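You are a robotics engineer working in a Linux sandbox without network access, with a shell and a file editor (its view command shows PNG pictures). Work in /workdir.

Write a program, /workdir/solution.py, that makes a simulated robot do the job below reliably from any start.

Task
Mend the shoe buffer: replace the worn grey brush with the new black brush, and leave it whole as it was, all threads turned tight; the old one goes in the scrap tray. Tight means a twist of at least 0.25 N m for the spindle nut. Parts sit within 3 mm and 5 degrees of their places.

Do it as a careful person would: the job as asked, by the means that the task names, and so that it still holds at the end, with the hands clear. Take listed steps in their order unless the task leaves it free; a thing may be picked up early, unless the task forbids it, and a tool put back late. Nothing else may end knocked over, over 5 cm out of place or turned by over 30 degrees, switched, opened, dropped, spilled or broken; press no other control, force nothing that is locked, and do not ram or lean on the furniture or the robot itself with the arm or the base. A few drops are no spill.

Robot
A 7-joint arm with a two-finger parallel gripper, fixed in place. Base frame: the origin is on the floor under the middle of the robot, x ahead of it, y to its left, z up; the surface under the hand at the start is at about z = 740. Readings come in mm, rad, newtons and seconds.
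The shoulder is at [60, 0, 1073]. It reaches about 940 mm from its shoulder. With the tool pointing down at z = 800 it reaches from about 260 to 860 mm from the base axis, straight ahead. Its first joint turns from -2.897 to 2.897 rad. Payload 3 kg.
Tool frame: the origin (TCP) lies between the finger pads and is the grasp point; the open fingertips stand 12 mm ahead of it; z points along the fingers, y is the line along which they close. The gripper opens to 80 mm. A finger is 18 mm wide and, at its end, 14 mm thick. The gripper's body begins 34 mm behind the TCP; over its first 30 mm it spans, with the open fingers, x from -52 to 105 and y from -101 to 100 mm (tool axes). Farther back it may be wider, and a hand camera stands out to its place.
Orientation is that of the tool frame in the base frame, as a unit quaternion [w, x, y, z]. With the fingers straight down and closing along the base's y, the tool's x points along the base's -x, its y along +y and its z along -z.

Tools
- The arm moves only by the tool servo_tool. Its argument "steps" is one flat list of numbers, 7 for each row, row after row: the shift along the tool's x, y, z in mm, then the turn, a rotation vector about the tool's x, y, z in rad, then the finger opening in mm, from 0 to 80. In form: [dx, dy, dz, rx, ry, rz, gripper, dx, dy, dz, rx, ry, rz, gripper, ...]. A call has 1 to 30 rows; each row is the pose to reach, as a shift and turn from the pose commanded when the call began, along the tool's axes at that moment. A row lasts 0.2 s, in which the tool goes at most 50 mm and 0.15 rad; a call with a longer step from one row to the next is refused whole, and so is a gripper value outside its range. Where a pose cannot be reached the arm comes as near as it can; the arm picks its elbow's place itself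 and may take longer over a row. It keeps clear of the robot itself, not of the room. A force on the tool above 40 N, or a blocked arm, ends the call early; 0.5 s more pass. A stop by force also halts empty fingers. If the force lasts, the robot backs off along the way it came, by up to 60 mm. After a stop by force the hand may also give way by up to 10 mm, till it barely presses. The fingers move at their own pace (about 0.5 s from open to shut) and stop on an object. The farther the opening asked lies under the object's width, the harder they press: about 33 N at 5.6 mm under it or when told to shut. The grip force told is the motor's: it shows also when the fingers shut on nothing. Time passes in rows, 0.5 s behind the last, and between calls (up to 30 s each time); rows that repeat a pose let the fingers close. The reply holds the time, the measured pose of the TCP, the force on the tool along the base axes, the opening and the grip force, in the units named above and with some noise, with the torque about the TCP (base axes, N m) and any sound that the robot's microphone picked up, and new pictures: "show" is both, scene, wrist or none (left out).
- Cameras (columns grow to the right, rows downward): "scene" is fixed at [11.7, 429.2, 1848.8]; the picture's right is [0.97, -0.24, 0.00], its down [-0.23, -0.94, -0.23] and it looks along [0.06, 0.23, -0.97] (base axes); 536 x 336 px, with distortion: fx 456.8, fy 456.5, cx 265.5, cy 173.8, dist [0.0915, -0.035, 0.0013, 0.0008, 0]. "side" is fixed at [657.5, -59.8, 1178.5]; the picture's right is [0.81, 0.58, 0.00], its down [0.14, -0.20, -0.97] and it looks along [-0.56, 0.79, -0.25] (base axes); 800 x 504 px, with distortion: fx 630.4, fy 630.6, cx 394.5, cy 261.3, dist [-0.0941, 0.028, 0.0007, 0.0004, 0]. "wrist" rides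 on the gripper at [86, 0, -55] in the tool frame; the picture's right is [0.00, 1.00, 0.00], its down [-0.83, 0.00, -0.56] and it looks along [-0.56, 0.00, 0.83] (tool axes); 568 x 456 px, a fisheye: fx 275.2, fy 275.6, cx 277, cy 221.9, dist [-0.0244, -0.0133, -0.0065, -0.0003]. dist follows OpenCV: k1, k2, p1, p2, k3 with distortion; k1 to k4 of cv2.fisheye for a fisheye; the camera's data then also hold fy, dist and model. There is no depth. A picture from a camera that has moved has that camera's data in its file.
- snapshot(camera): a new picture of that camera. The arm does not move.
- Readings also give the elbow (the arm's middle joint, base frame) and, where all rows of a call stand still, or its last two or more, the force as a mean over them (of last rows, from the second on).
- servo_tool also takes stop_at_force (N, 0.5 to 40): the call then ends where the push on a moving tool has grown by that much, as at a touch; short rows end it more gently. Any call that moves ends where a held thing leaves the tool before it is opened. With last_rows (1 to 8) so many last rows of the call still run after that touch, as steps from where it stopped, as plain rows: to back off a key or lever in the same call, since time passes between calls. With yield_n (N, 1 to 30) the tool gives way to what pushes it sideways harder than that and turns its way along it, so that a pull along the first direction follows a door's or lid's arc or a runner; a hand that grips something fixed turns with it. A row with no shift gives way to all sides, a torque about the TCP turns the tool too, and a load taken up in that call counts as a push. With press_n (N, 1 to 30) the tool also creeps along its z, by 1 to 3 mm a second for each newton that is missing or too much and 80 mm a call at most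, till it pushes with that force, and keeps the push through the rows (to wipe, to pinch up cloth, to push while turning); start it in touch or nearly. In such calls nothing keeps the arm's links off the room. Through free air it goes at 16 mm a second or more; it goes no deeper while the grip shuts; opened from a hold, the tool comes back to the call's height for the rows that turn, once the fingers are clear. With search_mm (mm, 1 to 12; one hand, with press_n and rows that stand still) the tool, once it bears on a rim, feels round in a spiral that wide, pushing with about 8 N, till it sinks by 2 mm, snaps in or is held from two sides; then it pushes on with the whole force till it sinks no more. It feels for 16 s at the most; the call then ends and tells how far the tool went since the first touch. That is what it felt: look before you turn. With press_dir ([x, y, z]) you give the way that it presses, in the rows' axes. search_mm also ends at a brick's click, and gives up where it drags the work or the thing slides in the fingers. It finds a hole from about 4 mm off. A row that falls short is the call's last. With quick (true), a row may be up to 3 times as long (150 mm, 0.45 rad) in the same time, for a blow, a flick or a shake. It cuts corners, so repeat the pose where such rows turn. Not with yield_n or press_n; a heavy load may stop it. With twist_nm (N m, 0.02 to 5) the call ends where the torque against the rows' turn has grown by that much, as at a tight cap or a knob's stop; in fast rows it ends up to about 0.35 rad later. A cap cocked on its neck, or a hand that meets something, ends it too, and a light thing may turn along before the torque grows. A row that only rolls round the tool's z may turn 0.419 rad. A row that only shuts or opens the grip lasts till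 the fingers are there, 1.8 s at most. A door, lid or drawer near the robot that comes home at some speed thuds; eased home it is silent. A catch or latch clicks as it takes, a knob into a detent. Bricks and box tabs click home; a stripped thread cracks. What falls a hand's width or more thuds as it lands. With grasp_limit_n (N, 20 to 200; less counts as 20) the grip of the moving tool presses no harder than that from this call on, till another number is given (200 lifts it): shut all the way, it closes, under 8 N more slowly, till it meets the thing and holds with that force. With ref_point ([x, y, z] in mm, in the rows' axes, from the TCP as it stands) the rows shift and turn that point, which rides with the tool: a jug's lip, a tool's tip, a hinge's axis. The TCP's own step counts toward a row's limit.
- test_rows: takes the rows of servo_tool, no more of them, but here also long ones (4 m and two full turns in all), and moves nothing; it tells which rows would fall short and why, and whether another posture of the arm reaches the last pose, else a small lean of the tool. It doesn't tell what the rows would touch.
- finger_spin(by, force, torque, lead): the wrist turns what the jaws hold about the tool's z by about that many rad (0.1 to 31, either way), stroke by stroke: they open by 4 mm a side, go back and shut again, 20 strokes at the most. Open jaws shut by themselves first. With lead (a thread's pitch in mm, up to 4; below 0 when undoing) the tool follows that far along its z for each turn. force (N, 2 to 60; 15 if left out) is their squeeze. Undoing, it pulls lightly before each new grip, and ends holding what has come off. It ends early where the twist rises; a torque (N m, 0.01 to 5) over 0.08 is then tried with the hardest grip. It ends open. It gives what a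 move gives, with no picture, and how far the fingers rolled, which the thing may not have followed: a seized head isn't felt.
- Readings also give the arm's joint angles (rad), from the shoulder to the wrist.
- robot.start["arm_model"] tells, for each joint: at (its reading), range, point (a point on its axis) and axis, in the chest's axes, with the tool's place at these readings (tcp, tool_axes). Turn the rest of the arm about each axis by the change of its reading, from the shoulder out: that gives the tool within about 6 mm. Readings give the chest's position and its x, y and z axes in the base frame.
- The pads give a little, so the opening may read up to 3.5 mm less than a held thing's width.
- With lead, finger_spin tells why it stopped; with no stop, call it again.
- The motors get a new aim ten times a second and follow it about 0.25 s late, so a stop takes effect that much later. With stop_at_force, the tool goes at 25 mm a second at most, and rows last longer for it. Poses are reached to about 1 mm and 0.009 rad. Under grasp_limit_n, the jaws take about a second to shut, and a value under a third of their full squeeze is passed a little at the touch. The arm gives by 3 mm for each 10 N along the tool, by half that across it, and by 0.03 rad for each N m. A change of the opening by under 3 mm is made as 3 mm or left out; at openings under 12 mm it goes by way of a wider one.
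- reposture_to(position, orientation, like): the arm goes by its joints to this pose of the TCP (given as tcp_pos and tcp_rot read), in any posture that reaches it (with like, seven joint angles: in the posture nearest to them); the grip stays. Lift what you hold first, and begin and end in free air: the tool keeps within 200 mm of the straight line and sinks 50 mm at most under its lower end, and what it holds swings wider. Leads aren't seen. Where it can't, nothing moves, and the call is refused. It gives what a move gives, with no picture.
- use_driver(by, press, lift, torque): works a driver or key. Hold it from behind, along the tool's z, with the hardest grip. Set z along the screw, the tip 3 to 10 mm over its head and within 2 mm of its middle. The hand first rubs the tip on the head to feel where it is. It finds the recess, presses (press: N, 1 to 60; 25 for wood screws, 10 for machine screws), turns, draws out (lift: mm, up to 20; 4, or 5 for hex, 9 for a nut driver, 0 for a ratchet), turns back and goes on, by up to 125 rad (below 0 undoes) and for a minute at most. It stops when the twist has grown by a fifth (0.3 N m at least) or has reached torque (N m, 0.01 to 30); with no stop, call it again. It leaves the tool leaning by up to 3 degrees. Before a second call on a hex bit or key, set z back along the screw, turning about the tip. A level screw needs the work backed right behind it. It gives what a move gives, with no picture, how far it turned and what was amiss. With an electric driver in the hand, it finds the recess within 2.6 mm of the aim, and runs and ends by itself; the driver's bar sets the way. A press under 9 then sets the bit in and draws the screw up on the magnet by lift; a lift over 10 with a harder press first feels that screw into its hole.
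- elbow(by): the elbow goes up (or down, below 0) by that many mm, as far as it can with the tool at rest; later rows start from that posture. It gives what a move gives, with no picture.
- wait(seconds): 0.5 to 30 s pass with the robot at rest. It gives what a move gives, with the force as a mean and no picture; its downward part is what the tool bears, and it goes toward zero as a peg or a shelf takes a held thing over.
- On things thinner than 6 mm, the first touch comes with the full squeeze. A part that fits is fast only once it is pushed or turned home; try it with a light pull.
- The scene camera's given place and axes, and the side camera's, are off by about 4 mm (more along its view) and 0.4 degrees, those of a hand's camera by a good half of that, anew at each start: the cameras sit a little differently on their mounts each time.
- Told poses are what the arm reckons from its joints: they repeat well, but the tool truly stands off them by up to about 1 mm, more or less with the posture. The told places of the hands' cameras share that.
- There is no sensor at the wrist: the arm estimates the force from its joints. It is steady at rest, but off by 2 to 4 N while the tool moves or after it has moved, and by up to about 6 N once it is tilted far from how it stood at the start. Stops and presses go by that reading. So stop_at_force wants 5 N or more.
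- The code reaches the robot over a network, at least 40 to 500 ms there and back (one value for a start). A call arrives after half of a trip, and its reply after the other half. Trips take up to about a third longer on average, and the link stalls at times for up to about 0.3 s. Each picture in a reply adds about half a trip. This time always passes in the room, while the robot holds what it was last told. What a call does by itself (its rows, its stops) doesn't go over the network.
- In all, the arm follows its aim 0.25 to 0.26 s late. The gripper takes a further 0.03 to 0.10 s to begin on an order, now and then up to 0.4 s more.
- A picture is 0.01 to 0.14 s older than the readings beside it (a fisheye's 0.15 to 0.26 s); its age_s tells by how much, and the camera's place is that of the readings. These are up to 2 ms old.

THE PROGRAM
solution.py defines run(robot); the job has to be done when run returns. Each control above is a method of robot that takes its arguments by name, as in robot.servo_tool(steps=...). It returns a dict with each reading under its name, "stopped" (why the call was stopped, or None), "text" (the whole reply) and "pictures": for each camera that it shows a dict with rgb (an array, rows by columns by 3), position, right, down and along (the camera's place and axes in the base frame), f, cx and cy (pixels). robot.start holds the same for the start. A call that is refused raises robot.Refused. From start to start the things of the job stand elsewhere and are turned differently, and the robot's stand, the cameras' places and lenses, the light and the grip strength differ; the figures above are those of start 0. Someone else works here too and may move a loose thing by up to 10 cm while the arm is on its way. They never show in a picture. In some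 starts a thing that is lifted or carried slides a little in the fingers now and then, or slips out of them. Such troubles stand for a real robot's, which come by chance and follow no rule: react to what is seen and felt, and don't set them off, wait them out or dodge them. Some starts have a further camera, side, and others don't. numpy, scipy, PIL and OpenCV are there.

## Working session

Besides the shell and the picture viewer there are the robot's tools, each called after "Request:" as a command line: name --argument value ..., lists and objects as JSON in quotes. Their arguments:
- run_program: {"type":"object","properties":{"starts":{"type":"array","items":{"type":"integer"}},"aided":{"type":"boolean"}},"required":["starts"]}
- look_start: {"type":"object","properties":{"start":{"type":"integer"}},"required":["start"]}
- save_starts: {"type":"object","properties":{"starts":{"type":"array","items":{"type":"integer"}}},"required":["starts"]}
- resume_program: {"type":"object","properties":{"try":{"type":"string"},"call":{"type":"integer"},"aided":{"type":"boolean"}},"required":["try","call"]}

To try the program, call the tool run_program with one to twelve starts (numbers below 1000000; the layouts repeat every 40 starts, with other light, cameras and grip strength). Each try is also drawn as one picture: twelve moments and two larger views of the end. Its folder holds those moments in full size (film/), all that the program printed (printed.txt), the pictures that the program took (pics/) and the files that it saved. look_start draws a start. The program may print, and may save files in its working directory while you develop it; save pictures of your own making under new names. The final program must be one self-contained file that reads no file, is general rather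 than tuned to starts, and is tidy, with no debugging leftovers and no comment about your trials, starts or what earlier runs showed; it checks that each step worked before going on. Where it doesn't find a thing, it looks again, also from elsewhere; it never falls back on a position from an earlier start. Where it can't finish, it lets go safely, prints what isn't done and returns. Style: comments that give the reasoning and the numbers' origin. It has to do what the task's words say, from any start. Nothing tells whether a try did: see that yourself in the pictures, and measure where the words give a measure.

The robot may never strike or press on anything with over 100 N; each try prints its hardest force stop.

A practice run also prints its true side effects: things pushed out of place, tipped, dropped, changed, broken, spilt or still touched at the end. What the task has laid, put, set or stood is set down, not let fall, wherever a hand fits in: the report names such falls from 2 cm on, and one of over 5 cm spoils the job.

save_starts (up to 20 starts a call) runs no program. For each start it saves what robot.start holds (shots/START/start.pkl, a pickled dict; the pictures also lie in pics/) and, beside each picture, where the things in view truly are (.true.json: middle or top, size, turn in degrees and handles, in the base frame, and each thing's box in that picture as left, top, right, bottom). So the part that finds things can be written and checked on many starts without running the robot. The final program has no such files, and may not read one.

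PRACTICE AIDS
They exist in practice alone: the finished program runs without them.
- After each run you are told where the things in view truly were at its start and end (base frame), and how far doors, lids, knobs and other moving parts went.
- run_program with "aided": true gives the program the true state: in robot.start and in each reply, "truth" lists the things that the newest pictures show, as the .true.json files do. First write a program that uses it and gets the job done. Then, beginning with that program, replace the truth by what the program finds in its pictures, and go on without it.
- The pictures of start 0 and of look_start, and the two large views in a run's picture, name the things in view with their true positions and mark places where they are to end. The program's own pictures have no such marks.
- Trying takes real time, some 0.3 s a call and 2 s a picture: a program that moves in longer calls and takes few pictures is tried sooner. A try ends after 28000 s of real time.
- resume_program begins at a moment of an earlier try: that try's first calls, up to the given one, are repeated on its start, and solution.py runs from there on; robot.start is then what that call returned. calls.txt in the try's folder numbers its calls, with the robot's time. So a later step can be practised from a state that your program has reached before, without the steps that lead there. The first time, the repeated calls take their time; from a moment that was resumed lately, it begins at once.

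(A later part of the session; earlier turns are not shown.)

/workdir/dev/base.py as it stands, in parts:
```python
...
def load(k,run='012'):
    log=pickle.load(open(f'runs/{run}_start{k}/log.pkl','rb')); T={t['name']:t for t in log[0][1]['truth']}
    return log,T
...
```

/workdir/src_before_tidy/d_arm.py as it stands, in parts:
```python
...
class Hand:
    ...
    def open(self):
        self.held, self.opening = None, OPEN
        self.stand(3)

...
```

Request:
run_program --starts '[1033,1034,1035,1036,1037,1038,1039,1040,1041,1042,1043,1046]'

```text
start 1033: the program ran to its end; ended at 872 s after 230 calls; force stops 0; side effects: none; picture: runs/026_start1033/film.png
truly, at the start (base frame, mm): black brush middle [788.0, 115.0, 759.0], turned 30.0 degrees; spindle spacer middle [690.0, 330.0, 848.0], turned -90.0 degrees; polishing disc middle [690.0, 330.0, 871.0], turned -90.0 degrees; clamp plate middle [690.0, 330.0, 891.0], turned -90.0 degrees; spindle nut middle [690.0, 330.0, 905.0], turned -90.0 degrees; worn grey brush middle [690.0, 330.0, 821.0], turned -90.0 degrees; scrap top [615.0, 140.0, 744.0], turned -90.0 degrees
truly, at the end (base frame, mm): black brush middle [690.0, 331.0, 821.0], turned 89.0 degrees; spindle spacer middle [690.0, 330.0, 848.0], turned -90.0 degrees; polishing disc middle [690.0, 330.0, 871.0], turned -90.0 degrees; clamp plate middle [690.0, 330.0, 891.0], turned -91.0 degrees; spindle nut middle [690.0, 330.0, 905.0], turned -146.0 degrees; worn grey brush middle [615.0, 141.0, 763.0], turned -75.0 degrees; scrap top [615.0, 140.0, 744.0], turned -90.0 degrees; shoe buffer leaflet middle [913.0, 440.0, 873.0], turned -77.0 degrees; scrap tray middle [615.0, 140.0, 752.0], turned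 -90.0 degrees
Setback: the clamp plate has left the fingers
Done: the black brush is on, the nut is tight and the worn brush is in the tray.

start 1034: the program ran to its end; ended at 862 s after 219 calls; force stops 0; side effects: none; picture: runs/026_start1034/film.png
truly, at the start (base frame, mm): black brush middle [798.0, 138.0, 759.0], turned 26.0 degrees; spindle spacer middle [640.0, 380.0, 848.0], turned -90.0 degrees; polishing disc middle [640.0, 380.0, 871.0], turned -90.0 degrees; clamp plate middle [640.0, 380.0, 891.0], turned -90.0 degrees; spindle nut middle [640.0, 380.0, 905.0], turned -90.0 degrees; worn grey brush middle [640.0, 380.0, 821.0], turned -90.0 degrees; scrap top [565.0, 190.0, 744.0], turned -90.0 degrees
truly, at the end (base frame, mm): black brush middle [640.0, 380.0, 821.0], turned 0.0 degrees; spindle spacer middle [639.0, 380.0, 848.0], turned -90.0 degrees; polishing disc middle [639.0, 380.0, 871.0], turned -90.0 degrees; clamp plate middle [640.0, 381.0, 891.0], turned -90.0 degrees; spindle nut middle [640.0, 380.0, 905.0], turned -139.0 degrees; worn grey brush middle [567.0, 190.0, 763.0], turned -120.0 degrees; scrap top [565.0, 190.0, 744.0], turned -90.0 degrees; scrap tray middle [565.0, 190.0, 752.0], turned -90.0 degrees; shoe buffer leaflet middle [910.0, 498.0, 873.0], turned -75.0 degrees
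Setback: the black brush is not where it was
Done: the black brush is on, the nut is tight and the worn brush is in the tray.

start 1035: the program ran to its end; ended at 873 s after 227 calls; force stops 0; side effects: none; picture: runs/026_start1035/film.png
truly, at the start (base frame, mm): black brush middle [881.0, 42.0, 759.0], turned 18.0 degrees; spindle spacer middle [790.0, 230.0, 848.0], turned -90.0 degrees; polishing disc middle [790.0, 230.0, 871.0], turned -90.0 degrees; clamp plate middle [790.0, 230.0, 891.0], turned -90.0 degrees; spindle nut middle [790.0, 230.0, 905.0], turned -90.0 degrees; worn grey brush middle [790.0, 230.0, 821.0], turned -90.0 degrees; scrap top [715.0, 40.0, 744.0], turned -90.0 degrees
truly, at the end (base frame, mm): black brush middle [790.0, 230.0, 821.0], turned 1.0 degrees; spindle spacer middle [790.0, 230.0, 848.0], turned -91.0 degrees; polishing disc middle [790.0, 230.0, 871.0], turned -91.0 degrees; clamp plate middle [790.0, 230.0, 891.0], turned -90.0 degrees; spindle nut middle [790.0, 230.0, 905.0], turned -117.0 degrees; worn grey brush middle [717.0, 40.0, 763.0], turned -120.0 degrees; scrap top [715.0, 40.0, 744.0], turned -90.0 degrees; scrap tray middle [715.0, 40.0, 752.0], turned -90.0 degrees; shoe buffer leaflet middle [1107.0, 249.0, 873.0], turned -91.0 degrees
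Setback: the spindle nut needs another grip
Done: the black brush is on, the nut is tight and the worn brush is in the tray.

start 1036: the program ran to its end; ended at 723 s after 231 calls; force stops 0; side effects: sb spacer on the floor; picture: runs/026_start1036/film.png
truly, at the start (base frame, mm): black brush middle [731.0, 127.0, 759.0], turned 167.0 degrees; polishing disc middle [640.0, 380.0, 871.0], turned -90.0 degrees; clamp plate middle [640.0, 380.0, 891.0], turned -90.0 degrees; spindle nut middle [640.0, 380.0, 905.0], turned -90.0 degrees; worn grey brush middle [640.0, 380.0, 821.0], turned -90.0 degrees; scrap top [565.0, 190.0, 744.0], turned -90.0 degrees
truly, at the end (base frame, mm): black brush middle [731.0, 127.0, 759.0], turned 167.0 degrees; polishing disc middle [400.0, 380.0, 755.0], turned -105.0 degrees; clamp plate middle [430.0, 500.0, 745.0], turned -66.0 degrees; spindle nut middle [520.0, 530.0, 749.0], turned -19.0 degrees; worn grey brush middle [640.0, 380.0, 821.0], turned -90.0 degrees; scrap top [565.0, 190.0, 744.0], turned -90.0 degrees
Setback: the spindle spacer has left the fingers
Setback: the spindle spacer was not found
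Setback: the spindle spacer was not found
Setback: the spindle spacer was not found
Setback: the spindle spacer was not found
Setback: the spindle spacer was not found
Setback: the spindle spacer was not found
Stopped, since too much went wrong. Not done: spindle spacer to the table, worn grey brush to the tray, black brush to the spindle, spindle spacer to the spindle, polishing disc to the spindle, clamp plate to the spindle, spindle nut to the spindle, and tightening the nut.

start 1037: the program ran to its end; ended at 802 s after 208 calls; force stops 0; side effects: none; picture: runs/026_start1037/film.png
truly, at the start (base frame, mm): black brush middle [623.0, -538.0, 759.0], turned 71.0 degrees; polishing disc middle [757.0, -290.0, 871.0], turned -135.0 degrees; clamp plate middle [757.0, -290.0, 891.0], turned -135.0 degrees; spindle nut middle [757.0, -290.0, 905.0], turned -135.0 degrees; worn grey brush middle [757.0, -290.0, 821.0], turned -135.0 degrees; scrap top [569.0, -371.0, 744.0], turned -135.0 degrees
truly, at the end (base frame, mm): black brush middle [756.0, -290.0, 821.0], turned 46.0 degrees; polishing disc middle [756.0, -290.0, 871.0], turned -135.0 degrees; clamp plate middle [757.0, -289.0, 891.0], turned -45.0 degrees; spindle nut middle [757.0, -290.0, 905.0], turned 148.0 degrees; worn grey brush middle [570.0, -372.0, 763.0], turned -165.0 degrees; scrap top [569.0, -371.0, 744.0], turned -135.0 degrees; shoe buffer leaflet middle [996.0, -427.0, 873.0], turned -130.0 degrees; scrap tray middle [569.0, -371.0, 752.0], turned -135.0 degrees
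Done: the black brush is on, the nut is tight and the worn brush is in the tray.

start 1038: the program ran to its end; ended at 774 s after 214 calls; force stops 0; side effects: none; picture: runs/026_start1038/film.png
truly, at the start (base frame, mm): black brush middle [771.0, -46.0, 759.0], turned 9.0 degrees; polishing disc middle [690.0, 230.0, 871.0], turned -90.0 degrees; clamp plate middle [690.0, 230.0, 891.0], turned -90.0 degrees; spindle nut middle [690.0, 230.0, 905.0], turned -90.0 degrees; worn grey brush middle [690.0, 230.0, 821.0], turned -90.0 degrees; scrap top [615.0, 40.0, 744.0], turned -90.0 degrees
truly, at the end (base frame, mm): black brush middle [690.0, 230.0, 821.0], turned 0.0 degrees; polishing disc middle [690.0, 230.0, 871.0], turned -90.0 degrees; clamp plate middle [690.0, 230.0, 891.0], turned -90.0 degrees; spindle nut middle [690.0, 230.0, 905.0], turned -36.0 degrees; worn grey brush middle [617.0, 40.0, 763.0], turned -120.0 degrees; scrap top [615.0, 40.0, 744.0], turned -90.0 degrees; shoe buffer leaflet middle [943.0, 312.0, 873.0], turned -71.0 degrees; scrap tray middle [615.0, 40.0, 752.0], turned -90.0 degrees
Done: the black brush is on, the nut is tight and the worn brush is in the tray.

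start 1039: the program ran to its end; ended at 1080 s after 340 calls; force stops 0; side effects: none; picture: runs/026_start1039/film.png
truly, at the start (base frame, mm): black brush middle [768.0, 210.0, 759.0], turned -66.0 degrees; spindle spacer middle [690.0, 380.0, 848.0], turned -90.0 degrees; polishing disc middle [690.0, 380.0, 871.0], turned -90.0 degrees; clamp plate middle [690.0, 380.0, 891.0], turned -90.0 degrees; spindle nut middle [690.0, 380.0, 905.0], turned -90.0 degrees; worn grey brush middle [690.0, 380.0, 821.0], turned -90.0 degrees; scrap top [615.0, 190.0, 744.0], turned -90.0 degrees
truly, at the end (base frame, mm): 
Setback: the spindle nut has left the fingers
Setback: the spindle spacer has left the fingers
Setback: the spindle spacer has left the fingers
Setback: the spindle spacer has left the fingers
Setback: the spindle spacer was not found
Setback: the spindle spacer was not found
Setback: the spindle spacer was not found
Setback: the spindle spacer was not found
Setback: the spindle spacer was not found
Setback: the spindle spacer was not found
Stopped, since too much went wrong. Not done: spindle spacer to the spindle, polishing disc to the spindle, clamp plate to the spindle, spindle nut to the spindle, and tightening the nut.

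start 1040: the program ran to its end; ended at 837 s after 211 calls; force stops 0; side effects: none; picture: runs/026_start1040/film.png
truly, at the start (base frame, mm): black brush middle [271.0, 790.0, 759.0], turned 78.0 degrees; spindle spacer middle [70.0, 690.0, 848.0], turned 0.0 degrees; polishing disc middle [70.0, 690.0, 871.0], turned 0.0 degrees; clamp plate middle [70.0, 690.0, 891.0], turned 0.0 degrees; spindle nut middle [70.0, 690.0, 905.0], turned 0.0 degrees; worn grey brush middle [70.0, 690.0, 821.0], turned 0.0 degrees; scrap top [260.0, 615.0, 744.0], turned 0.0 degrees
truly, at the end (base frame, mm): black brush middle [71.0, 690.0, 821.0], turned 90.0 degrees; spindle spacer middle [71.0, 690.0, 848.0], turned 0.0 degrees; polishing disc middle [71.0, 690.0, 871.0], turned -1.0 degrees; clamp plate middle [71.0, 690.0, 891.0], turned 0.0 degrees; spindle nut middle [70.0, 690.0, 905.0], turned -123.0 degrees; worn grey brush middle [250.0, 618.0, 763.0], turned -4.0 degrees; scrap top [260.0, 615.0, 744.0], turned 0.0 degrees; scrap tray middle [260.0, 615.0, 752.0], turned 0.0 degrees; shoe buffer leaflet middle [-35.0, 962.0, 873.0], turned -1.0 degrees
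Setback: the polishing disc has been moved
Done: the black brush is on, the nut is tight and the worn brush is in the tray.

start 1041: the program ran to its end; ended at 815 s after 215 calls; force stops 0; side effects: none; picture: runs/026_start1041/film.png
truly, at the start (base frame, mm): black brush middle [722.0, 110.0, 759.0], turned 127.0 degrees; spindle spacer middle [640.0, 230.0, 848.0], turned -90.0 degrees; polishing disc middle [640.0, 230.0, 871.0], turned -90.0 degrees; clamp plate middle [640.0, 230.0, 891.0], turned -90.0 degrees; spindle nut middle [640.0, 230.0, 905.0], turned -90.0 degrees; worn grey brush middle [640.0, 230.0, 821.0], turned -90.0 degrees; scrap top [565.0, 40.0, 744.0], turned -90.0 degrees
truly, at the end (base frame, mm): black brush middle [640.0, 231.0, 821.0], turned 180.0 degrees; spindle spacer middle [640.0, 231.0, 848.0], turned -90.0 degrees; polishing disc middle [640.0, 231.0, 871.0], turned -90.0 degrees; clamp plate middle [640.0, 230.0, 891.0], turned -90.0 degrees; spindle nut middle [640.0, 230.0, 905.0], turned -82.0 degrees; worn grey brush middle [571.0, 41.0, 763.0], turned -106.0 degrees; scrap top [565.0, 40.0, 744.0], turned -90.0 degrees; shoe buffer leaflet middle [921.0, 196.0, 873.0], turned -90.0 degrees; scrap tray middle [565.0, 40.0, 752.0], turned -90.0 degrees
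Setback: the spindle nut has left the fingers
Done: the black brush is on, the nut is tight and the worn brush is in the tray.

start 1042: the program ran to its end; ended at 794 s after 217 calls; force stops 0; side effects: none; picture: runs/026_start1042/film.png
truly, at the start (base frame, mm): black brush middle [605.0, -543.0, 759.0], turned 59.0 degrees; spindle spacer middle [650.0, -325.0, 848.0], turned -135.0 degrees; polishing disc middle [650.0, -325.0, 871.0], turned -135.0 degrees; clamp plate middle [650.0, -325.0, 891.0], turned -135.0 degrees; spindle nut middle [650.0, -325.0, 905.0], turned -135.0 degrees; worn grey brush middle [650.0, -325.0, 821.0], turned -135.0 degrees; scrap top [463.0, -407.0, 744.0], turned -135.0 degrees
truly, at the end (base frame, mm): black brush middle [650.0, -326.0, 821.0], turned -45.0 degrees; spindle spacer middle [650.0, -325.0, 848.0], turned -135.0 degrees; polishing disc middle [650.0, -326.0, 871.0], turned -135.0 degrees; clamp plate middle [650.0, -326.0, 891.0], turned -135.0 degrees; spindle nut middle [650.0, -325.0, 905.0], turned -63.0 degrees; worn grey brush middle [465.0, -409.0, 763.0], turned -150.0 degrees; scrap top [463.0, -407.0, 744.0], turned -135.0 degrees; shoe buffer leaflet middle [886.0, -390.0, 873.0], turned -138.0 degrees; scrap tray middle [463.0, -407.0, 752.0], turned -135.0 degrees
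Done: the black brush is on, the nut is tight and the worn brush is in the tray.

start 1043: the program ran to its end; ended at 828 s after 214 calls; force stops 0; side effects: none; picture: runs/026_start1043/film.png
truly, at the start (base frame, mm): black brush middle [424.0, 706.0, 759.0], turned -152.0 degrees; polishing disc middle [70.0, 690.0, 871.0], turned 0.0 degrees; clamp plate middle [70.0, 690.0, 891.0], turned 0.0 degrees; spindle nut middle [70.0, 690.0, 905.0], turned 0.0 degrees; worn grey brush middle [70.0, 690.0, 821.0], turned 0.0 degrees; scrap top [260.0, 615.0, 744.0], turned 0.0 degrees
truly, at the end (base frame, mm): black brush middle [70.0, 690.0, 821.0], turned 179.0 degrees; polishing disc middle [70.0, 690.0, 871.0], turned -1.0 degrees; clamp plate middle [71.0, 690.0, 891.0], turned 0.0 degrees; spindle nut middle [70.0, 690.0, 905.0], turned -53.0 degrees; worn grey brush middle [249.0, 618.0, 763.0], turned 1.0 degrees; scrap top [260.0, 615.0, 744.0], turned 0.0 degrees; shoe buffer leaflet middle [-45.0, 909.0, 873.0], turned 17.0 degrees; scrap tray middle [260.0, 615.0, 752.0], turned 0.0 degrees
Done: the black brush is on, the nut is tight and the worn brush is in the tray.

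start 1046: the program ran to its end; ended at 910 s after 231 calls; force stops 0; side effects: none; picture: runs/026_start1046/film.png
truly, at the start (base frame, mm): black brush middle [713.0, 110.0, 759.0], turned 74.0 degrees; polishing disc middle [640.0, 230.0, 871.0], turned -90.0 degrees; clamp plate middle [640.0, 230.0, 891.0], turned -90.0 degrees; spindle nut middle [640.0, 230.0, 905.0], turned -90.0 degrees; worn grey brush middle [640.0, 230.0, 821.0], turned -90.0 degrees; scrap top [565.0, 40.0, 744.0], turned -90.0 degrees
truly, at the end (base frame, mm): black brush middle [640.0, 230.0, 821.0], turned 89.0 degrees; polishing disc middle [640.0, 231.0, 871.0], turned -90.0 degrees; clamp plate middle [640.0, 231.0, 891.0], turned -91.0 degrees; spindle nut middle [640.0, 230.0, 905.0], turned -55.0 degrees; worn grey brush middle [567.0, 40.0, 763.0], turned -131.0 degrees; scrap top [565.0, 40.0, 744.0], turned -90.0 degrees; scrap tray middle [565.0, 40.0, 752.0], turned -90.0 degrees; shoe buffer leaflet middle [926.0, 184.0, 873.0], turned -87.0 degrees
Setback: the spindle nut needs another grip
Done: the black brush is on, the nut is tight and the worn brush is in the tray.
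```

```bash
cd /workdir; cp solution.py fallback_026.py; ls runs/026_start1036 runs/026_start1039; ls runs/026_start1036/pics | wc -l; head -c 1500 runs/026_start1036/calls.txt; echo; cat runs/026_start1036/printed.txt
```

```text
runs/026_start1036:
calls.txt
film
film.png
pics
printed.txt
solution.py

runs/026_start1039:
calls.txt
film
film.png
pics
printed.txt
solution.py
216
1 3.3 s reposture_to
2 6.0 s servo_tool
3 7.0 s servo_tool
4 11.1 s servo_tool
5 12.1 s servo_tool
6 16.1 s servo_tool
7 17.1 s servo_tool
8 21.1 s servo_tool
9 22.1 s servo_tool
10 26.0 s servo_tool
11 27.0 s servo_tool
12 33.0 s servo_tool
13 34.0 s servo_tool
14 35.5 s servo_tool
15 36.5 s servo_tool
16 40.8 s servo_tool
17 117.1 s finger_spin
18 118.7 s servo_tool
19 120.3 s servo_tool
20 122.6 s servo_tool
21 123.6 s servo_tool
22 125.1 s servo_tool
23 126.1 s servo_tool
24 130.4 s servo_tool
25 206.2 s finger_spin
26 207.8 s servo_tool
27 209.4 s servo_tool
28 211.7 s servo_tool
29 212.6 s servo_tool
30 214.3 s servo_tool
31 215.3 s servo_tool
32 219.6 s servo_tool
33 252.2 s finger_spin
34 253.8 s servo_tool
35 255.2 s servo_tool
36 256.2 s servo_tool
37 260.3 s servo_tool
38 262.9 s servo_tool
39 264.7 s servo_tool
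40 269.5 s servo_tool
41 271.1 s servo_tool
42 275.3 s servo_tool
43 276.3 s servo_tool
44 280.9 s servo_tool
45 281.9 s servo_tool
46 283.3 s servo_tool
47 284.3 s servo_tool
48 288.7 s servo_tool
49 291.0 s servo_tool
50 292.8 s servo_tool
51 293.8 s servo_tool
52 298.2 s servo_tool
53 300.8 s servo_tool
54 301.8 s servo_tool
55 306.5 s servo_tool
56 308.1 s servo_tool
57 312.3 s servo_tool
58 313.3 s servo_tool
59 316.7 s servo_tool
60 317.7 s servo_tool
61 319.6 s servo_tool
62 320.6 s servo_tool
63 325.1 s servo_tool
64 327.1 s servo_tool
65 329.5 s servo_tool
66 330.4 s servo_tool
67 334.9 s servo_tool
68 337.5 s servo_tool
69 338.5 s servo_tool
70 34
Setback: the spindle spacer has left the fingers
Setback: the spindle spacer was not found
Setback: the spindle spacer was not found
Setback: the spindle spacer was not found
Setback: the spindle spacer was not found
Setback: the spindle spacer was not found
Setback: the spindle spacer was not found
Stopped, since too much went wrong. Not done: spindle spacer to the table, worn grey brush to the tray, black brush to the spindle, spindle spacer to the spindle, polishing disc to the spindle, clamp plate to the spindle, spindle nut to the spindle, and tightening the nut.
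```

View /workdir/runs/026_start1036/film.png

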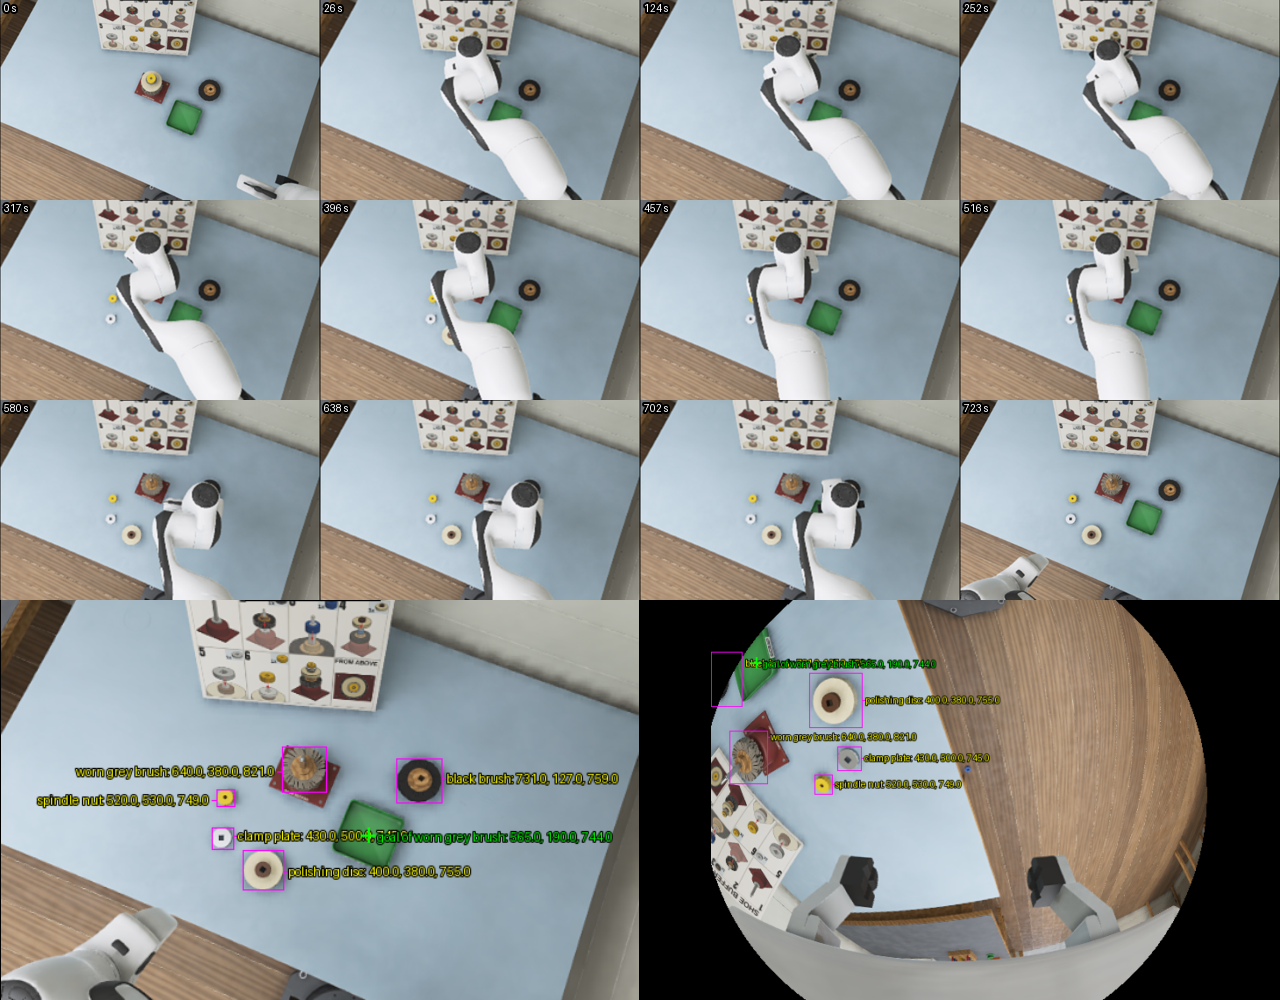

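View /workdir/runs/026_start1039/film.png

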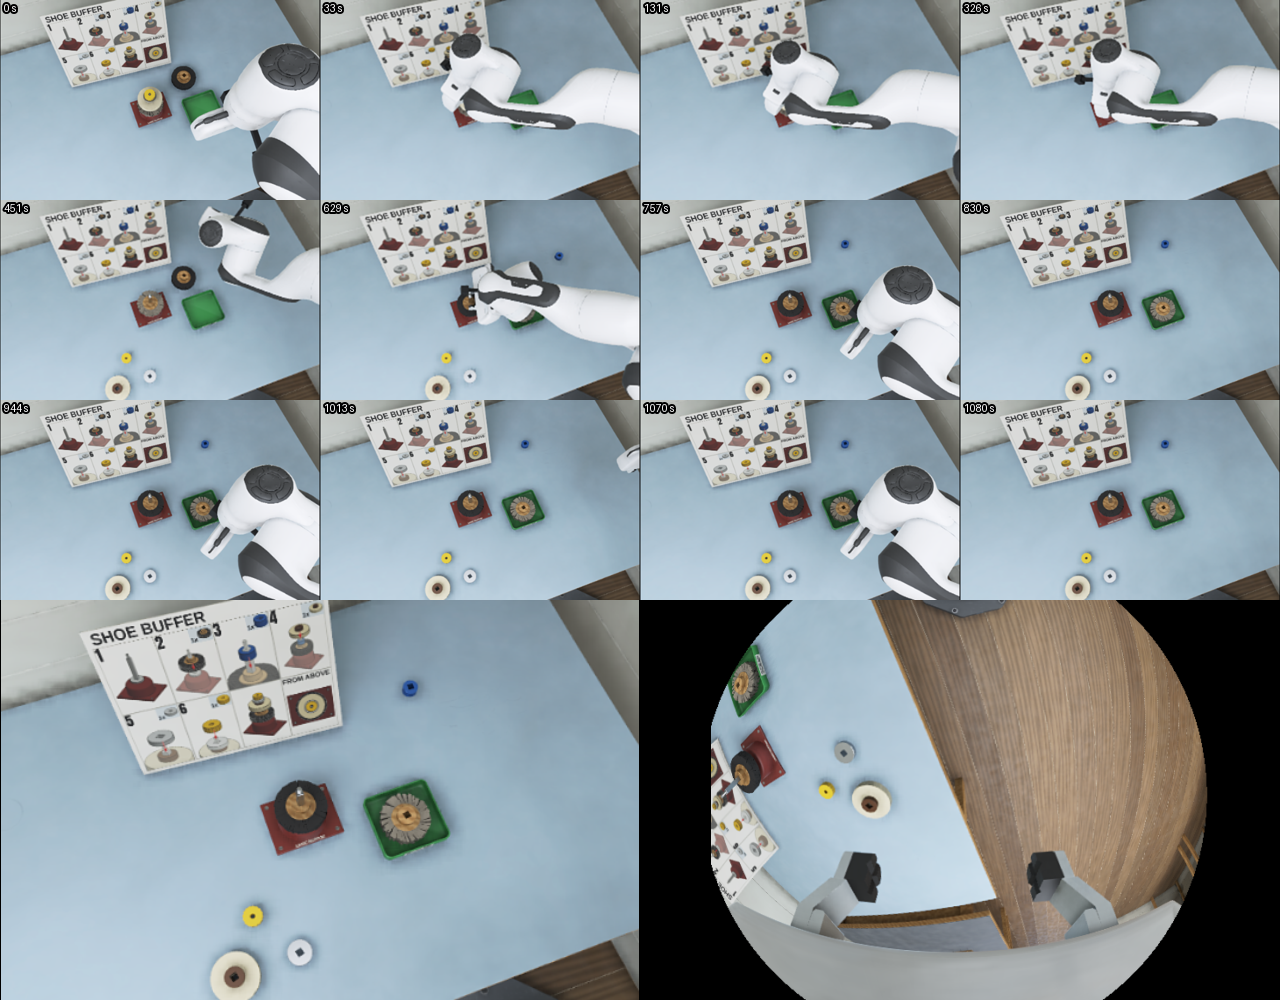

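```bash
cd /workdir; ls runs/026_start1036/pics | head -8; cat runs/026_start1036/pics/$(ls runs/026_start1036/pics | grep wrist.json | sed -n 5p) | head -c 900; echo; python - <<'P'
import json,glob,numpy as np
for k in (1036,1039):
    print(k)
    for f in sorted(glob.glob(f'runs/026_start{k}/pics/*_wrist.json'),key=lambda f:int(f.split('/')[-1].split('_')[0])):
        d=json.load(open(f)); 
        r,dn,al,p=[np.array(d[x]) for x in('right','down','along','position')]
        z=-0.56*dn+0.83*al; x=-0.83*dn-0.56*al
        tcp=p-86*x+55*z
        print(f.split('/')[-1][:3],tcp.round(0),'tilt %.0f'%np.degrees(np.arccos(min(1,-z[2]/np.linalg.norm(z)))),end=' | ')
    print()
P
```

```text
000_scene.json
000_scene.png
000_side.json
000_side.png
000_wrist.json
000_wrist.png
004_wrist.json
004_wrist.png
{"position": [691.1, 301.5, 999.2], "right": [-0.8439, -0.5366, 0.004], "down": [-0.4433, 0.7012, 0.5584], "along": [-0.3024, 0.4695, -0.8295], "f": 275.2, "cx": 277.0, "cy": 221.9, "fy": 275.6, "dist": [-0.0244, -0.0133, -0.0065, -0.0003], "model": "fisheye", "age_s": 0.188}
1036
000 [ 405.  -72. 1159.] tilt 0 | 004 [ 559.  326. 1059.] tilt 0 | 007 [645. 373. 945.] tilt 0 | 009 [646. 373. 944.] tilt 0 | 012 [645. 374. 944.] tilt 0 | 015 [644. 373. 944.] tilt 0 | 018 [642. 376. 945.] tilt 0 | 020 [642. 377. 953.] tilt 0 | 028 [642. 377. 945.] tilt 0 | 031 [642. 377. 956.] tilt 0 | 039 [642. 377. 945.] tilt 0 | 041 [642. 377. 961.] tilt 0 | 048 [641. 378. 945.] tilt 0 | 051 [521. 527. 798.] tilt 1 | 056 [521. 528. 944.] tilt 1 | 058 [642. 378. 946.] tilt 0 | 060 [642. 378. 945.] tilt 0 | 065 [640. 379. 945.] tilt 0 | 069 [431. 498. 798.] tilt 0 | 073 [431. 499. 944.] tilt 1 | 076 [642. 377. 964.] tilt 0 | 078 [641. 378. 933.] tilt 1 | 082 [642. 377. 963.] tilt 0 | 086 [403.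 379. 816.] tilt 0 | 090 [402. 378. 942.] tilt 0 | 093 [640. 380. 948.] tilt 45 | 095 [639. 379. 901.] tilt 45 | 099 [640. 379. 948.] tilt 45 | 104 [ 327.  558. 1059.] tilt 0 | 106 [371. 648. 964.] tilt 0 | 108 [371. 647. 964.] tilt 0 | 111 [643. 377. 965.] tilt 0 | 113 [643. 378. 964.] tilt 0 | 115 [570. 188. 964.] tilt 0 | 117 [569. 188. 965.] tilt 0 | 121 [ 464.  261. 1099.] tilt 0 | 124 [ 538.  -60. 1099.] tilt 0 | 127 [ 200.  459. 1099.] tilt 0 | 130 [ 327.  557. 1061.] tilt 0 | 132 [371. 648. 964.] tilt 0 | 134 [370. 648. 964.] tilt 1 | 136 [642. 375. 964.] tilt 0 | 139 [643. 378. 964.] tilt 0 | 141 [569. 188. 963.] tilt 1 | 143 [568. 189. 964.] tilt 0 | 146 [ 464.  261. 1100.] tilt 0 | 149 [ 538.  -60. 1100.] tilt 0 | 152 [ 200.  459. 1100.] tilt 0 | 156 [ 328.  556. 1059.] tilt 0 | 158 [370. 648. 964.] tilt 0 | 160 [370. 647. 964.] tilt 1 | 162 [642. 378. 966.] tilt 0 | 164 [643. 378. 964.] tilt 1 | 167 [568. 188. 965.] tilt 0 | 169 [568. 189. 964.] tilt 0 | 172 [ 464.  261. 1099.] tilt 0 | 175 [ 537.  -60. 1099.] tilt 0 | 178 [ 200.  459. 1099.] tilt 0 | 182 [ 327.  558. 1059.] tilt 0 | 184 [371. 647. 965.] tilt 0 | 186 [371. 647. 964.] tilt 0 | 188 [642. 376. 963.] tilt 1 | 190 [643. 378. 965.] tilt 0 | 193 [569. 187. 964.] tilt 0 | 195 [568. 188. 964.] tilt 0 | 198 [ 464.  261. 1099.] tilt 0 | 201 [ 538.  -60. 1099.] tilt 0 | 204 [ 201.  459. 1099.] tilt 0 | 208 [ 327.  557. 1060.] tilt 1 | 210 [370. 647. 963.] tilt 0 | 212 [369. 648. 965.] tilt 0 | 214 [642. 378. 965.] tilt 0 | 216 [644. 378. 964.] tilt 1 | 219 [569. 188. 965.] tilt 0 | 221 [568. 188. 964.] tilt 0 | 224 [ 464.  261. 1099.] tilt 0 | 227 [ 538.  -60. 1099.] tilt 0 | 230 [ 200.  460. 1099.] tilt 0 | 234 [ 326.  558. 1059.] tilt 0 | 236 [371. 647. 965.] tilt 0 | 238 [370. 648. 965.] tilt 0 | 240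 [643. 379. 963.] tilt 0 | 242 [644. 378. 964.] tilt 0 | 244 [568. 188. 964.] tilt 0 | 247 [568. 188. 964.] tilt 0 | 250 [ 464.  261. 1099.] tilt 0 | 253 [ 538.  -60. 1099.] tilt 0 | 256 [ 201.  459. 1099.] tilt 0 | 
1039
000 [ 465.  255. 1182.] tilt 0 | 003 [ 614.  326. 1060.] tilt 1 | 006 [690. 376. 944.] tilt 0 | 009 [691. 376. 944.] tilt 0 | 012 [689. 377. 945.] tilt 0 | 015 [690. 376. 944.] tilt 0 | 019 [690. 377. 945.] tilt 0 | 021 [692. 378. 955.] tilt 0 | 029 [691. 378. 945.] tilt 0 | 032 [692. 378. 958.] tilt 0 | 040 [692. 377. 945.] tilt 0 | 042 [692. 377. 960.] tilt 0 | 053 [ 606.  328. 1059.] tilt 0 | 055 [691. 379. 964.] tilt 0 | 057 [691. 378. 964.] tilt 0 | 060 [692. 378. 945.] tilt 0 | 062 [690. 378. 962.] tilt 0 | 068 [690. 379. 945.] tilt 0 | 071 [539. 526. 802.] tilt 0 | 076 [541. 527. 944.] tilt 0 | 078 [691. 378. 944.] tilt 1 | 080 [691. 379. 945.] tilt 0 | 085 [691. 378. 946.] tilt 0 | 088 [452. 468. 798.] tilt 0 | 093 [451. 470. 942.] tilt 0 | 095 [692. 378. 964.] tilt 0 | 097 [690. 379. 933.] tilt 0 | 102 [691. 379. 962.] tilt 0 | 105 [450. 589. 815.] tilt 0 | 109 [450. 589. 944.] tilt 0 | 112 [689. 380. 947.] tilt 45 | 114 [689. 380. 901.] tilt 45 | 118 [689. 380. 948.] tilt 45 | 125 [ 711.   18. 1059.] tilt 0 | 127 [819.  14. 964.] tilt 0 | 129 [820.  15. 964.] tilt 0 | 133 [814.  16. 951.] tilt 20 | 135 [814.  16. 804.] tilt 21 | 140 [815.  15. 951.] tilt 20 | 143 [781. -41. 799.] tilt 50 | 148 [ 683.  -37. 1059.] tilt 0 | 151 [785. -48. 964.] tilt 0 | 153 [784. -48. 964.] tilt 0 | 155 [695. 376. 973.] tilt 45 | 158 [693. 376. 887.] tilt 45 | 163 [692. 376. 972.] tilt 45 | 166 [618. 187. 831.] tilt 45 | 170 [618. 187. 944.] tilt 45 | 172 [771. 207. 972.] tilt 45 | 175 [771. 205. 824.] tilt 45 | 179 [769. 204. 972.] tilt 45 | 181 [690. 375. 972.]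 tilt 45 | 192 [690. 375. 943.] tilt 45 | 194 [780. -49. 947.] tilt 45 | 196 [781. -49. 801.] tilt 45 | 206 [ 681.  -43. 1058.] tilt 0 | 208 [781. -55. 964.] tilt 0 | 210 [781. -54. 964.] tilt 0 | 212 [776. -58. 951.] tilt 20 | 214 [776. -58. 803.] tilt 20 | 224 [ 675.  -50. 1059.] tilt 0 | 226 [776. -58. 964.] tilt 0 | 228 [775. -58. 965.] tilt 0 | 230 [690. 379. 964.] tilt 0 | 232 [691. 378. 964.] tilt 0 | 235 [617. 188. 965.] tilt 0 | 237 [617. 189. 964.] tilt 0 | 240 [ 473.  247. 1099.] tilt 0 | 243 [ 536.  -77. 1099.] tilt 0 | 246 [ 216.  454. 1100.] tilt 0 | 249 [ 677.  -50. 1059.] tilt 0 | 251 [775. -59. 964.] tilt 0 | 253 [775. -59. 965.] tilt 0 | 255 [691. 377. 965.] tilt 0 | 257 [692. 379. 964.] tilt 0 | 259 [616. 189. 964.] tilt 0 | 262 [617. 189. 964.] tilt 0 | 265 [ 473.  246. 1100.] tilt 0 | 268 [ 535.  -77. 1099.] tilt 0 | 271 [ 216.  453. 1099.] tilt 0 | 275 [ 675.  -51. 1058.] tilt 0 | 277 [776. -59. 964.] tilt 0 | 279 [775. -57. 965.] tilt 0 | 281 [690. 378. 965.] tilt 0 | 283 [692. 378. 964.] tilt 0 | 285 [616. 188. 964.] tilt 0 | 287 [616. 189. 964.] tilt 0 | 291 [ 473.  247. 1099.] tilt 0 | 294 [ 535.  -77. 1099.] tilt 0 | 297 [ 216.  454. 1100.] tilt 0 | 301 [ 677.  -50. 1058.] tilt 0 | 303 [776. -58. 964.] tilt 0 | 305 [775. -59. 964.] tilt 0 | 307 [691. 377. 965.] tilt 0 | 309 [693. 378. 964.] tilt 0 | 311 [618. 189. 963.] tilt 0 | 313 [617. 187. 964.] tilt 0 | 317 [ 473.  246. 1099.] tilt 0 | 320 [ 535.  -77. 1099.] tilt 0 | 323 [ 216.  454. 1099.] tilt 0 | 327 [ 678.  -49. 1058.] tilt 0 | 329 [775. -59. 964.] tilt 0 | 331 [776. -58. 964.] tilt 0 | 333 [692. 379. 964.] tilt 0 | 335 [691. 378. 964.] tilt 0 | 337 [615. 188. 963.] tilt 0 | 339 [617. 189. 964.] tilt 1 | 342 [ 473.  246. 1100.] tilt 0 | 346 [ 536.  -77. 1099.] tilt 0 | 349 [ 216.  454.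 1099.] tilt 0 | 353 [ 675.  -52. 1059.] tilt 0 | 355 [776. -59. 964.] tilt 0 | 357 [776. -58. 964.] tilt 0 | 359 [690. 378. 966.] tilt 1 | 361 [693. 379. 964.] tilt 0 | 363 [617. 188. 963.] tilt 0 | 365 [617. 187. 964.] tilt 0 | 368 [ 473.  247. 1099.] tilt 0 | 371 [ 535.  -77. 1099.] tilt 0 | 374 [ 217.  454. 1099.] tilt 0 | 
```

```bash
cd /workdir; grep -h -B6 "SETBACK.*left the fingers" runs/0{17,18,19,20,21,22,23,24,25}_*/trace.txt 2>/dev/null | grep -v "plan\|locate" | cut -c1-260 | head -120
```

```text
 73 346.6 move.take.rise.travel [737.3 282.3 948.3] az -30 t 44.9 F [-1.2 -0.4 -1. ] w 30.6 |  
 74 347.6 move.measure_grip.look.look [737.4 282.3 949.2] az -30 t 44.9 F [-0.1 -0.3 -0.9] w 30.6 |  
 75 352.2 move.park.lay.carry.travel [ 767.6 -136.3  948.7] az -90 t 45.1 F [-0.8 -2.1 -0.7] w 30.6 |  
 76 353.9 move.park.lay.travel [ 768.5 -136.5  869.8] az -90 t 44.8 F [-1.1 -0.7 -0.1] w 0.0 | stopped in row 5: the held thing left the tool; the commande heard: thud stopped in row 5: the held thing left the tool; the commanded pose is now the measured one
  SETBACK the spindle spacer has left the fingers
--
 42 272.7 move.take.rise.travel [638.2 379.7 946.1] az -30 t 0.0 F [-3.8 -0.4 -3.3] w 44.4 |  
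 43 273.6 move.measure_grip.look.look [638.1 379.8 945.8] az -30 t 0.0 F [-3.9 -0.4 -3.4] w 44.4 |  
 44 276.7 move.park.lay.carry.travel [531.3 440.  945.9] az -15 t 0.4 F [0.3 0.6 0.6] w 0.0 | stopped in row 5: the held thing left the tool; the commande heard: thud stopped in row 5: the held thing left the tool; the commanded pose is now the measured one
  SETBACK the clamp plate has left the fingers
--
154 567.5 move.take.approach.close_in.travel [660.4 362.4 799.6] az -111 t 0.0 F [-1.7  0.2  1.6] w 69.8 |  
156 572.9 move.take.approach.close_in.feel [660.  360.6 755. ] az -112 t -0.0 F [-0.6  0.2  1.1] w 69.8 |  
157 574.7 move.take.shut [660.  360.6 755.1] az -112 t -0.0 F [-0.3  0.4  1.4] w 44.7 |  
158 578.8 move.take.rise.travel [659.5 360.5 942.2] az -112 t -0.0 F [-1.2 -1.1  3.1] w 0.0 | stopped in row 16: the held thing left the tool; the command heard: thud stopped in row 16: the held thing left the tool; the commanded pose is now the measured one
  SETBACK the clamp plate has left the fingers
--
117 451.9 move.take.approach.close_in.travel [ 760.9 -206.   801.5] az -82 t 45.1 F [-0.5 -2.3 -1.6] w 70.1 |  
119 457.0 move.take.approach.close_in.feel [ 760.  -206.3  757.3] az -82 t 45.1 F [-1.7 -2.  -2. ] w 70.1 |  
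120 458.9 move.take.shut [ 759.9 -206.3  757.1] az -82 t 45.1 F [-1.7 -2.  -1.9] w 31.1 |  
121 462.4 move.take.rise.travel [ 760.4 -206.7  932.5] az -82 t 45.0 F [-1.  -0.9 -3.4] w 0.0 | stopped in row 15: the held thing left the tool; the command heard: thud stopped in row 15: the held thing left the tool; the commanded pose is now the measured one
  SETBACK the spindle spacer has left the fingers
--
 34 243.2 move.take.unscrew.shut [467.1 580.5 923.2] az 91 t 0.2 F [-0.1 -0.2  0.6] w 36.0 |  
 35 244.4 move.take.rise.travel [466.9 580.3 946.2] az 91 t 0.2 F [ 1.  -0.2  1.2] w 36.0 |  
 36 245.1 move.measure_grip.look.look [467.  580.3 946. ] az 91 t 0.2 F [ 0.9 -0.1  1.4] w 36.0 |  
 37 248.2 move.park.lay.carry.travel [289.1 670.2 946.3] az 90 t -0.0 F [ 0.1 -0.8  1.1] w 0.0 | stopped in row 8: the held thing left the tool; the commande heard: thud stopped in row 8: the held thing left the tool; the commanded pose is now the measured one
  SETBACK the spindle nut has left the fingers
--
 52 287.1 move.take.rise.travel [344.6 593.5 949.3] az -23 t 44.9 F [ 0.1 -1.9 -0.6] w 36.0 |  
 53 287.8 move.measure_grip.look.look [344.6 593.5 948.9] az -23 t 44.9 F [-0.1 -1.9 -0.5] w 36.0 |  
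 54 292.3 move.park.lay.carry.travel [257.  610.3 948.5] az -30 t -32.0 F [0.1 0.6 1.1] w 36.0 |  
 55 293.7 move.park.lay.travel [256.2 610.3 851.8] az -30 t -32.1 F [-1.2  1.1  2.4] w 0.0 | stopped in row 5: the held thing left the tool; the commande heard: thud stopped in row 5: the held thing left the tool; the commanded pose is now the measured one
  SETBACK the spindle nut has left the fingers
--
147 522.9 move.take.shut [467.1 560.8 771.3] az -51 t 0.1 F [0.9 0.7 1.8] w 28.9 |  
148 527.2 move.take.rise.travel [467.7 560.6 963.4] az -51 t 0.2 F [1.6 1.8 0.6] w 28.6 |  
149 528.1 move.measure_grip.look.look [467.7 560.6 963.3] az -51 t 0.2 F [1.6 1.8 0.6] w 28.6 |  
150 532.1 move.mount.carry.travel [643.  444.7 967.3] az -61 t 0.1 F [2.3 1.2 0.4] w 0.0 | stopped in row 8: the held thing left the tool; the commande heard: thud stopped in row 8: the held thing left the tool; the commanded pose is now the measured one
  SETBACK the polishing disc has left the fingers
```

```bash
cd /workdir; cat > dev/m.py <<'P'
import sys,glob,cv2,numpy as np
run=sys.argv[1]; ims=[]
for n in sys.argv[2:]:
    f=glob.glob(f'/workdir/runs/{run}/pics/{int(n):03d}_*.png')[0]; im=cv2.imread(f); im=cv2.resize(im,(426,342)); cv2.putText(im,n,(5,22),0,.8,(255,255,255),2); ims.append(im)
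while len(ims)%4: ims.append(ims[0]*0)
cv2.imwrite('/tmp/m.png',np.vstack([np.hstack(ims[i:i+4]) for i in range(0,len(ims),4)]))
P
python dev/m.py 026_start1039 118 125 129 135 140 143 148 153 196 206 210 214 224 228 240 243; sed -n 95,190p runs/026_start1039/calls.txt | tr '\n' ';'
```

```text
95 441.9 s servo_tool;96 444.6 s servo_tool;97 445.7 s servo_tool;98 450.5 s servo_tool;99 453.3 s servo_tool;100 455.2 s servo_tool;101 458.9 s servo_tool;102 464.1 s servo_tool;103 465.2 s servo_tool;104 468.0 s servo_tool;105 469.1 s servo_tool;106 473.4 s servo_tool;107 474.5 s servo_tool;108 483.5 s servo_tool;109 486.4 s servo_tool;110 487.4 s servo_tool;111 490.9 s servo_tool;112 492.0 s servo_tool;113 496.4 s servo_tool;114 498.5 s servo_tool;115 502.9 s servo_tool;116 503.9 s servo_tool;117 509.2 s servo_tool;118 512.0 s servo_tool;119 513.1 s servo_tool;120 518.0 s servo_tool;121 520.1 s servo_tool;122 524.4 s servo_tool;123 529.1 s servo_tool;124 530.1 s servo_tool;125 532.7 s servo_tool;126 533.8 s servo_tool;127 538.1 s servo_tool;128 539.2 s servo_tool;129 546.9 s servo_tool;130 548.0 s servo_tool;131 549.6 s servo_tool;132 551.9 s servo_tool;133 553.0 s servo_tool;134 557.5 s servo_tool;135 559.4 s servo_tool;136 562.7 s servo_tool;137 563.8 s servo_tool;138 567.7 s servo_tool;139 570.4 s servo_tool;140 571.4 s servo_tool;141 576.5 s servo_tool;142 578.2 s servo_tool;143 582.1 s servo_tool;144 583.2 s servo_tool;145 587.7 s servo_tool;146 588.8 s servo_tool;147 592.3 s servo_tool;148 593.4 s servo_tool;149 598.1 s servo_tool;150 600.0 s servo_tool;151 604.5 s servo_tool;152 605.6 s servo_tool;153 609.1 s servo_tool;154 610.2 s servo_tool;155 612.7 s servo_tool;156 614.0 s servo_tool;157 615.3 s servo_tool;158 616.5 s servo_tool;159 617.8 s servo_tool;160 621.9 s servo_tool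;161 628.8 s servo_tool;162 630.5 s servo_tool;163 633.4 s servo_tool;164 634.4 s servo_tool;165 640.2 s servo_tool;166 641.2 s servo_tool;167 644.7 s servo_tool;168 645.8 s servo_tool;169 650.4 s servo_tool;170 652.3 s servo_tool;171 654.3 s servo_tool;172 656.2 s servo_tool;173 659.3 s servo_tool;174 662.4 s servo_tool;175 665.5 s reposture_to;176 668.0 s servo_tool;177 669.1 s servo_tool;178 671.5 s servo_tool;179 672.6 s servo_tool;180 676.9 s servo_tool;181 678.0 s servo_tool;182 683.9 s servo_tool;183 684.9 s servo_tool;184 688.3 s servo_tool;185 689.4 s servo_tool;186 693.7 s servo_tool;187 695.8 s servo_tool;188 698.6 s servo_tool;189 700.5 s servo_tool;190 702.8 s servo_tool;
```

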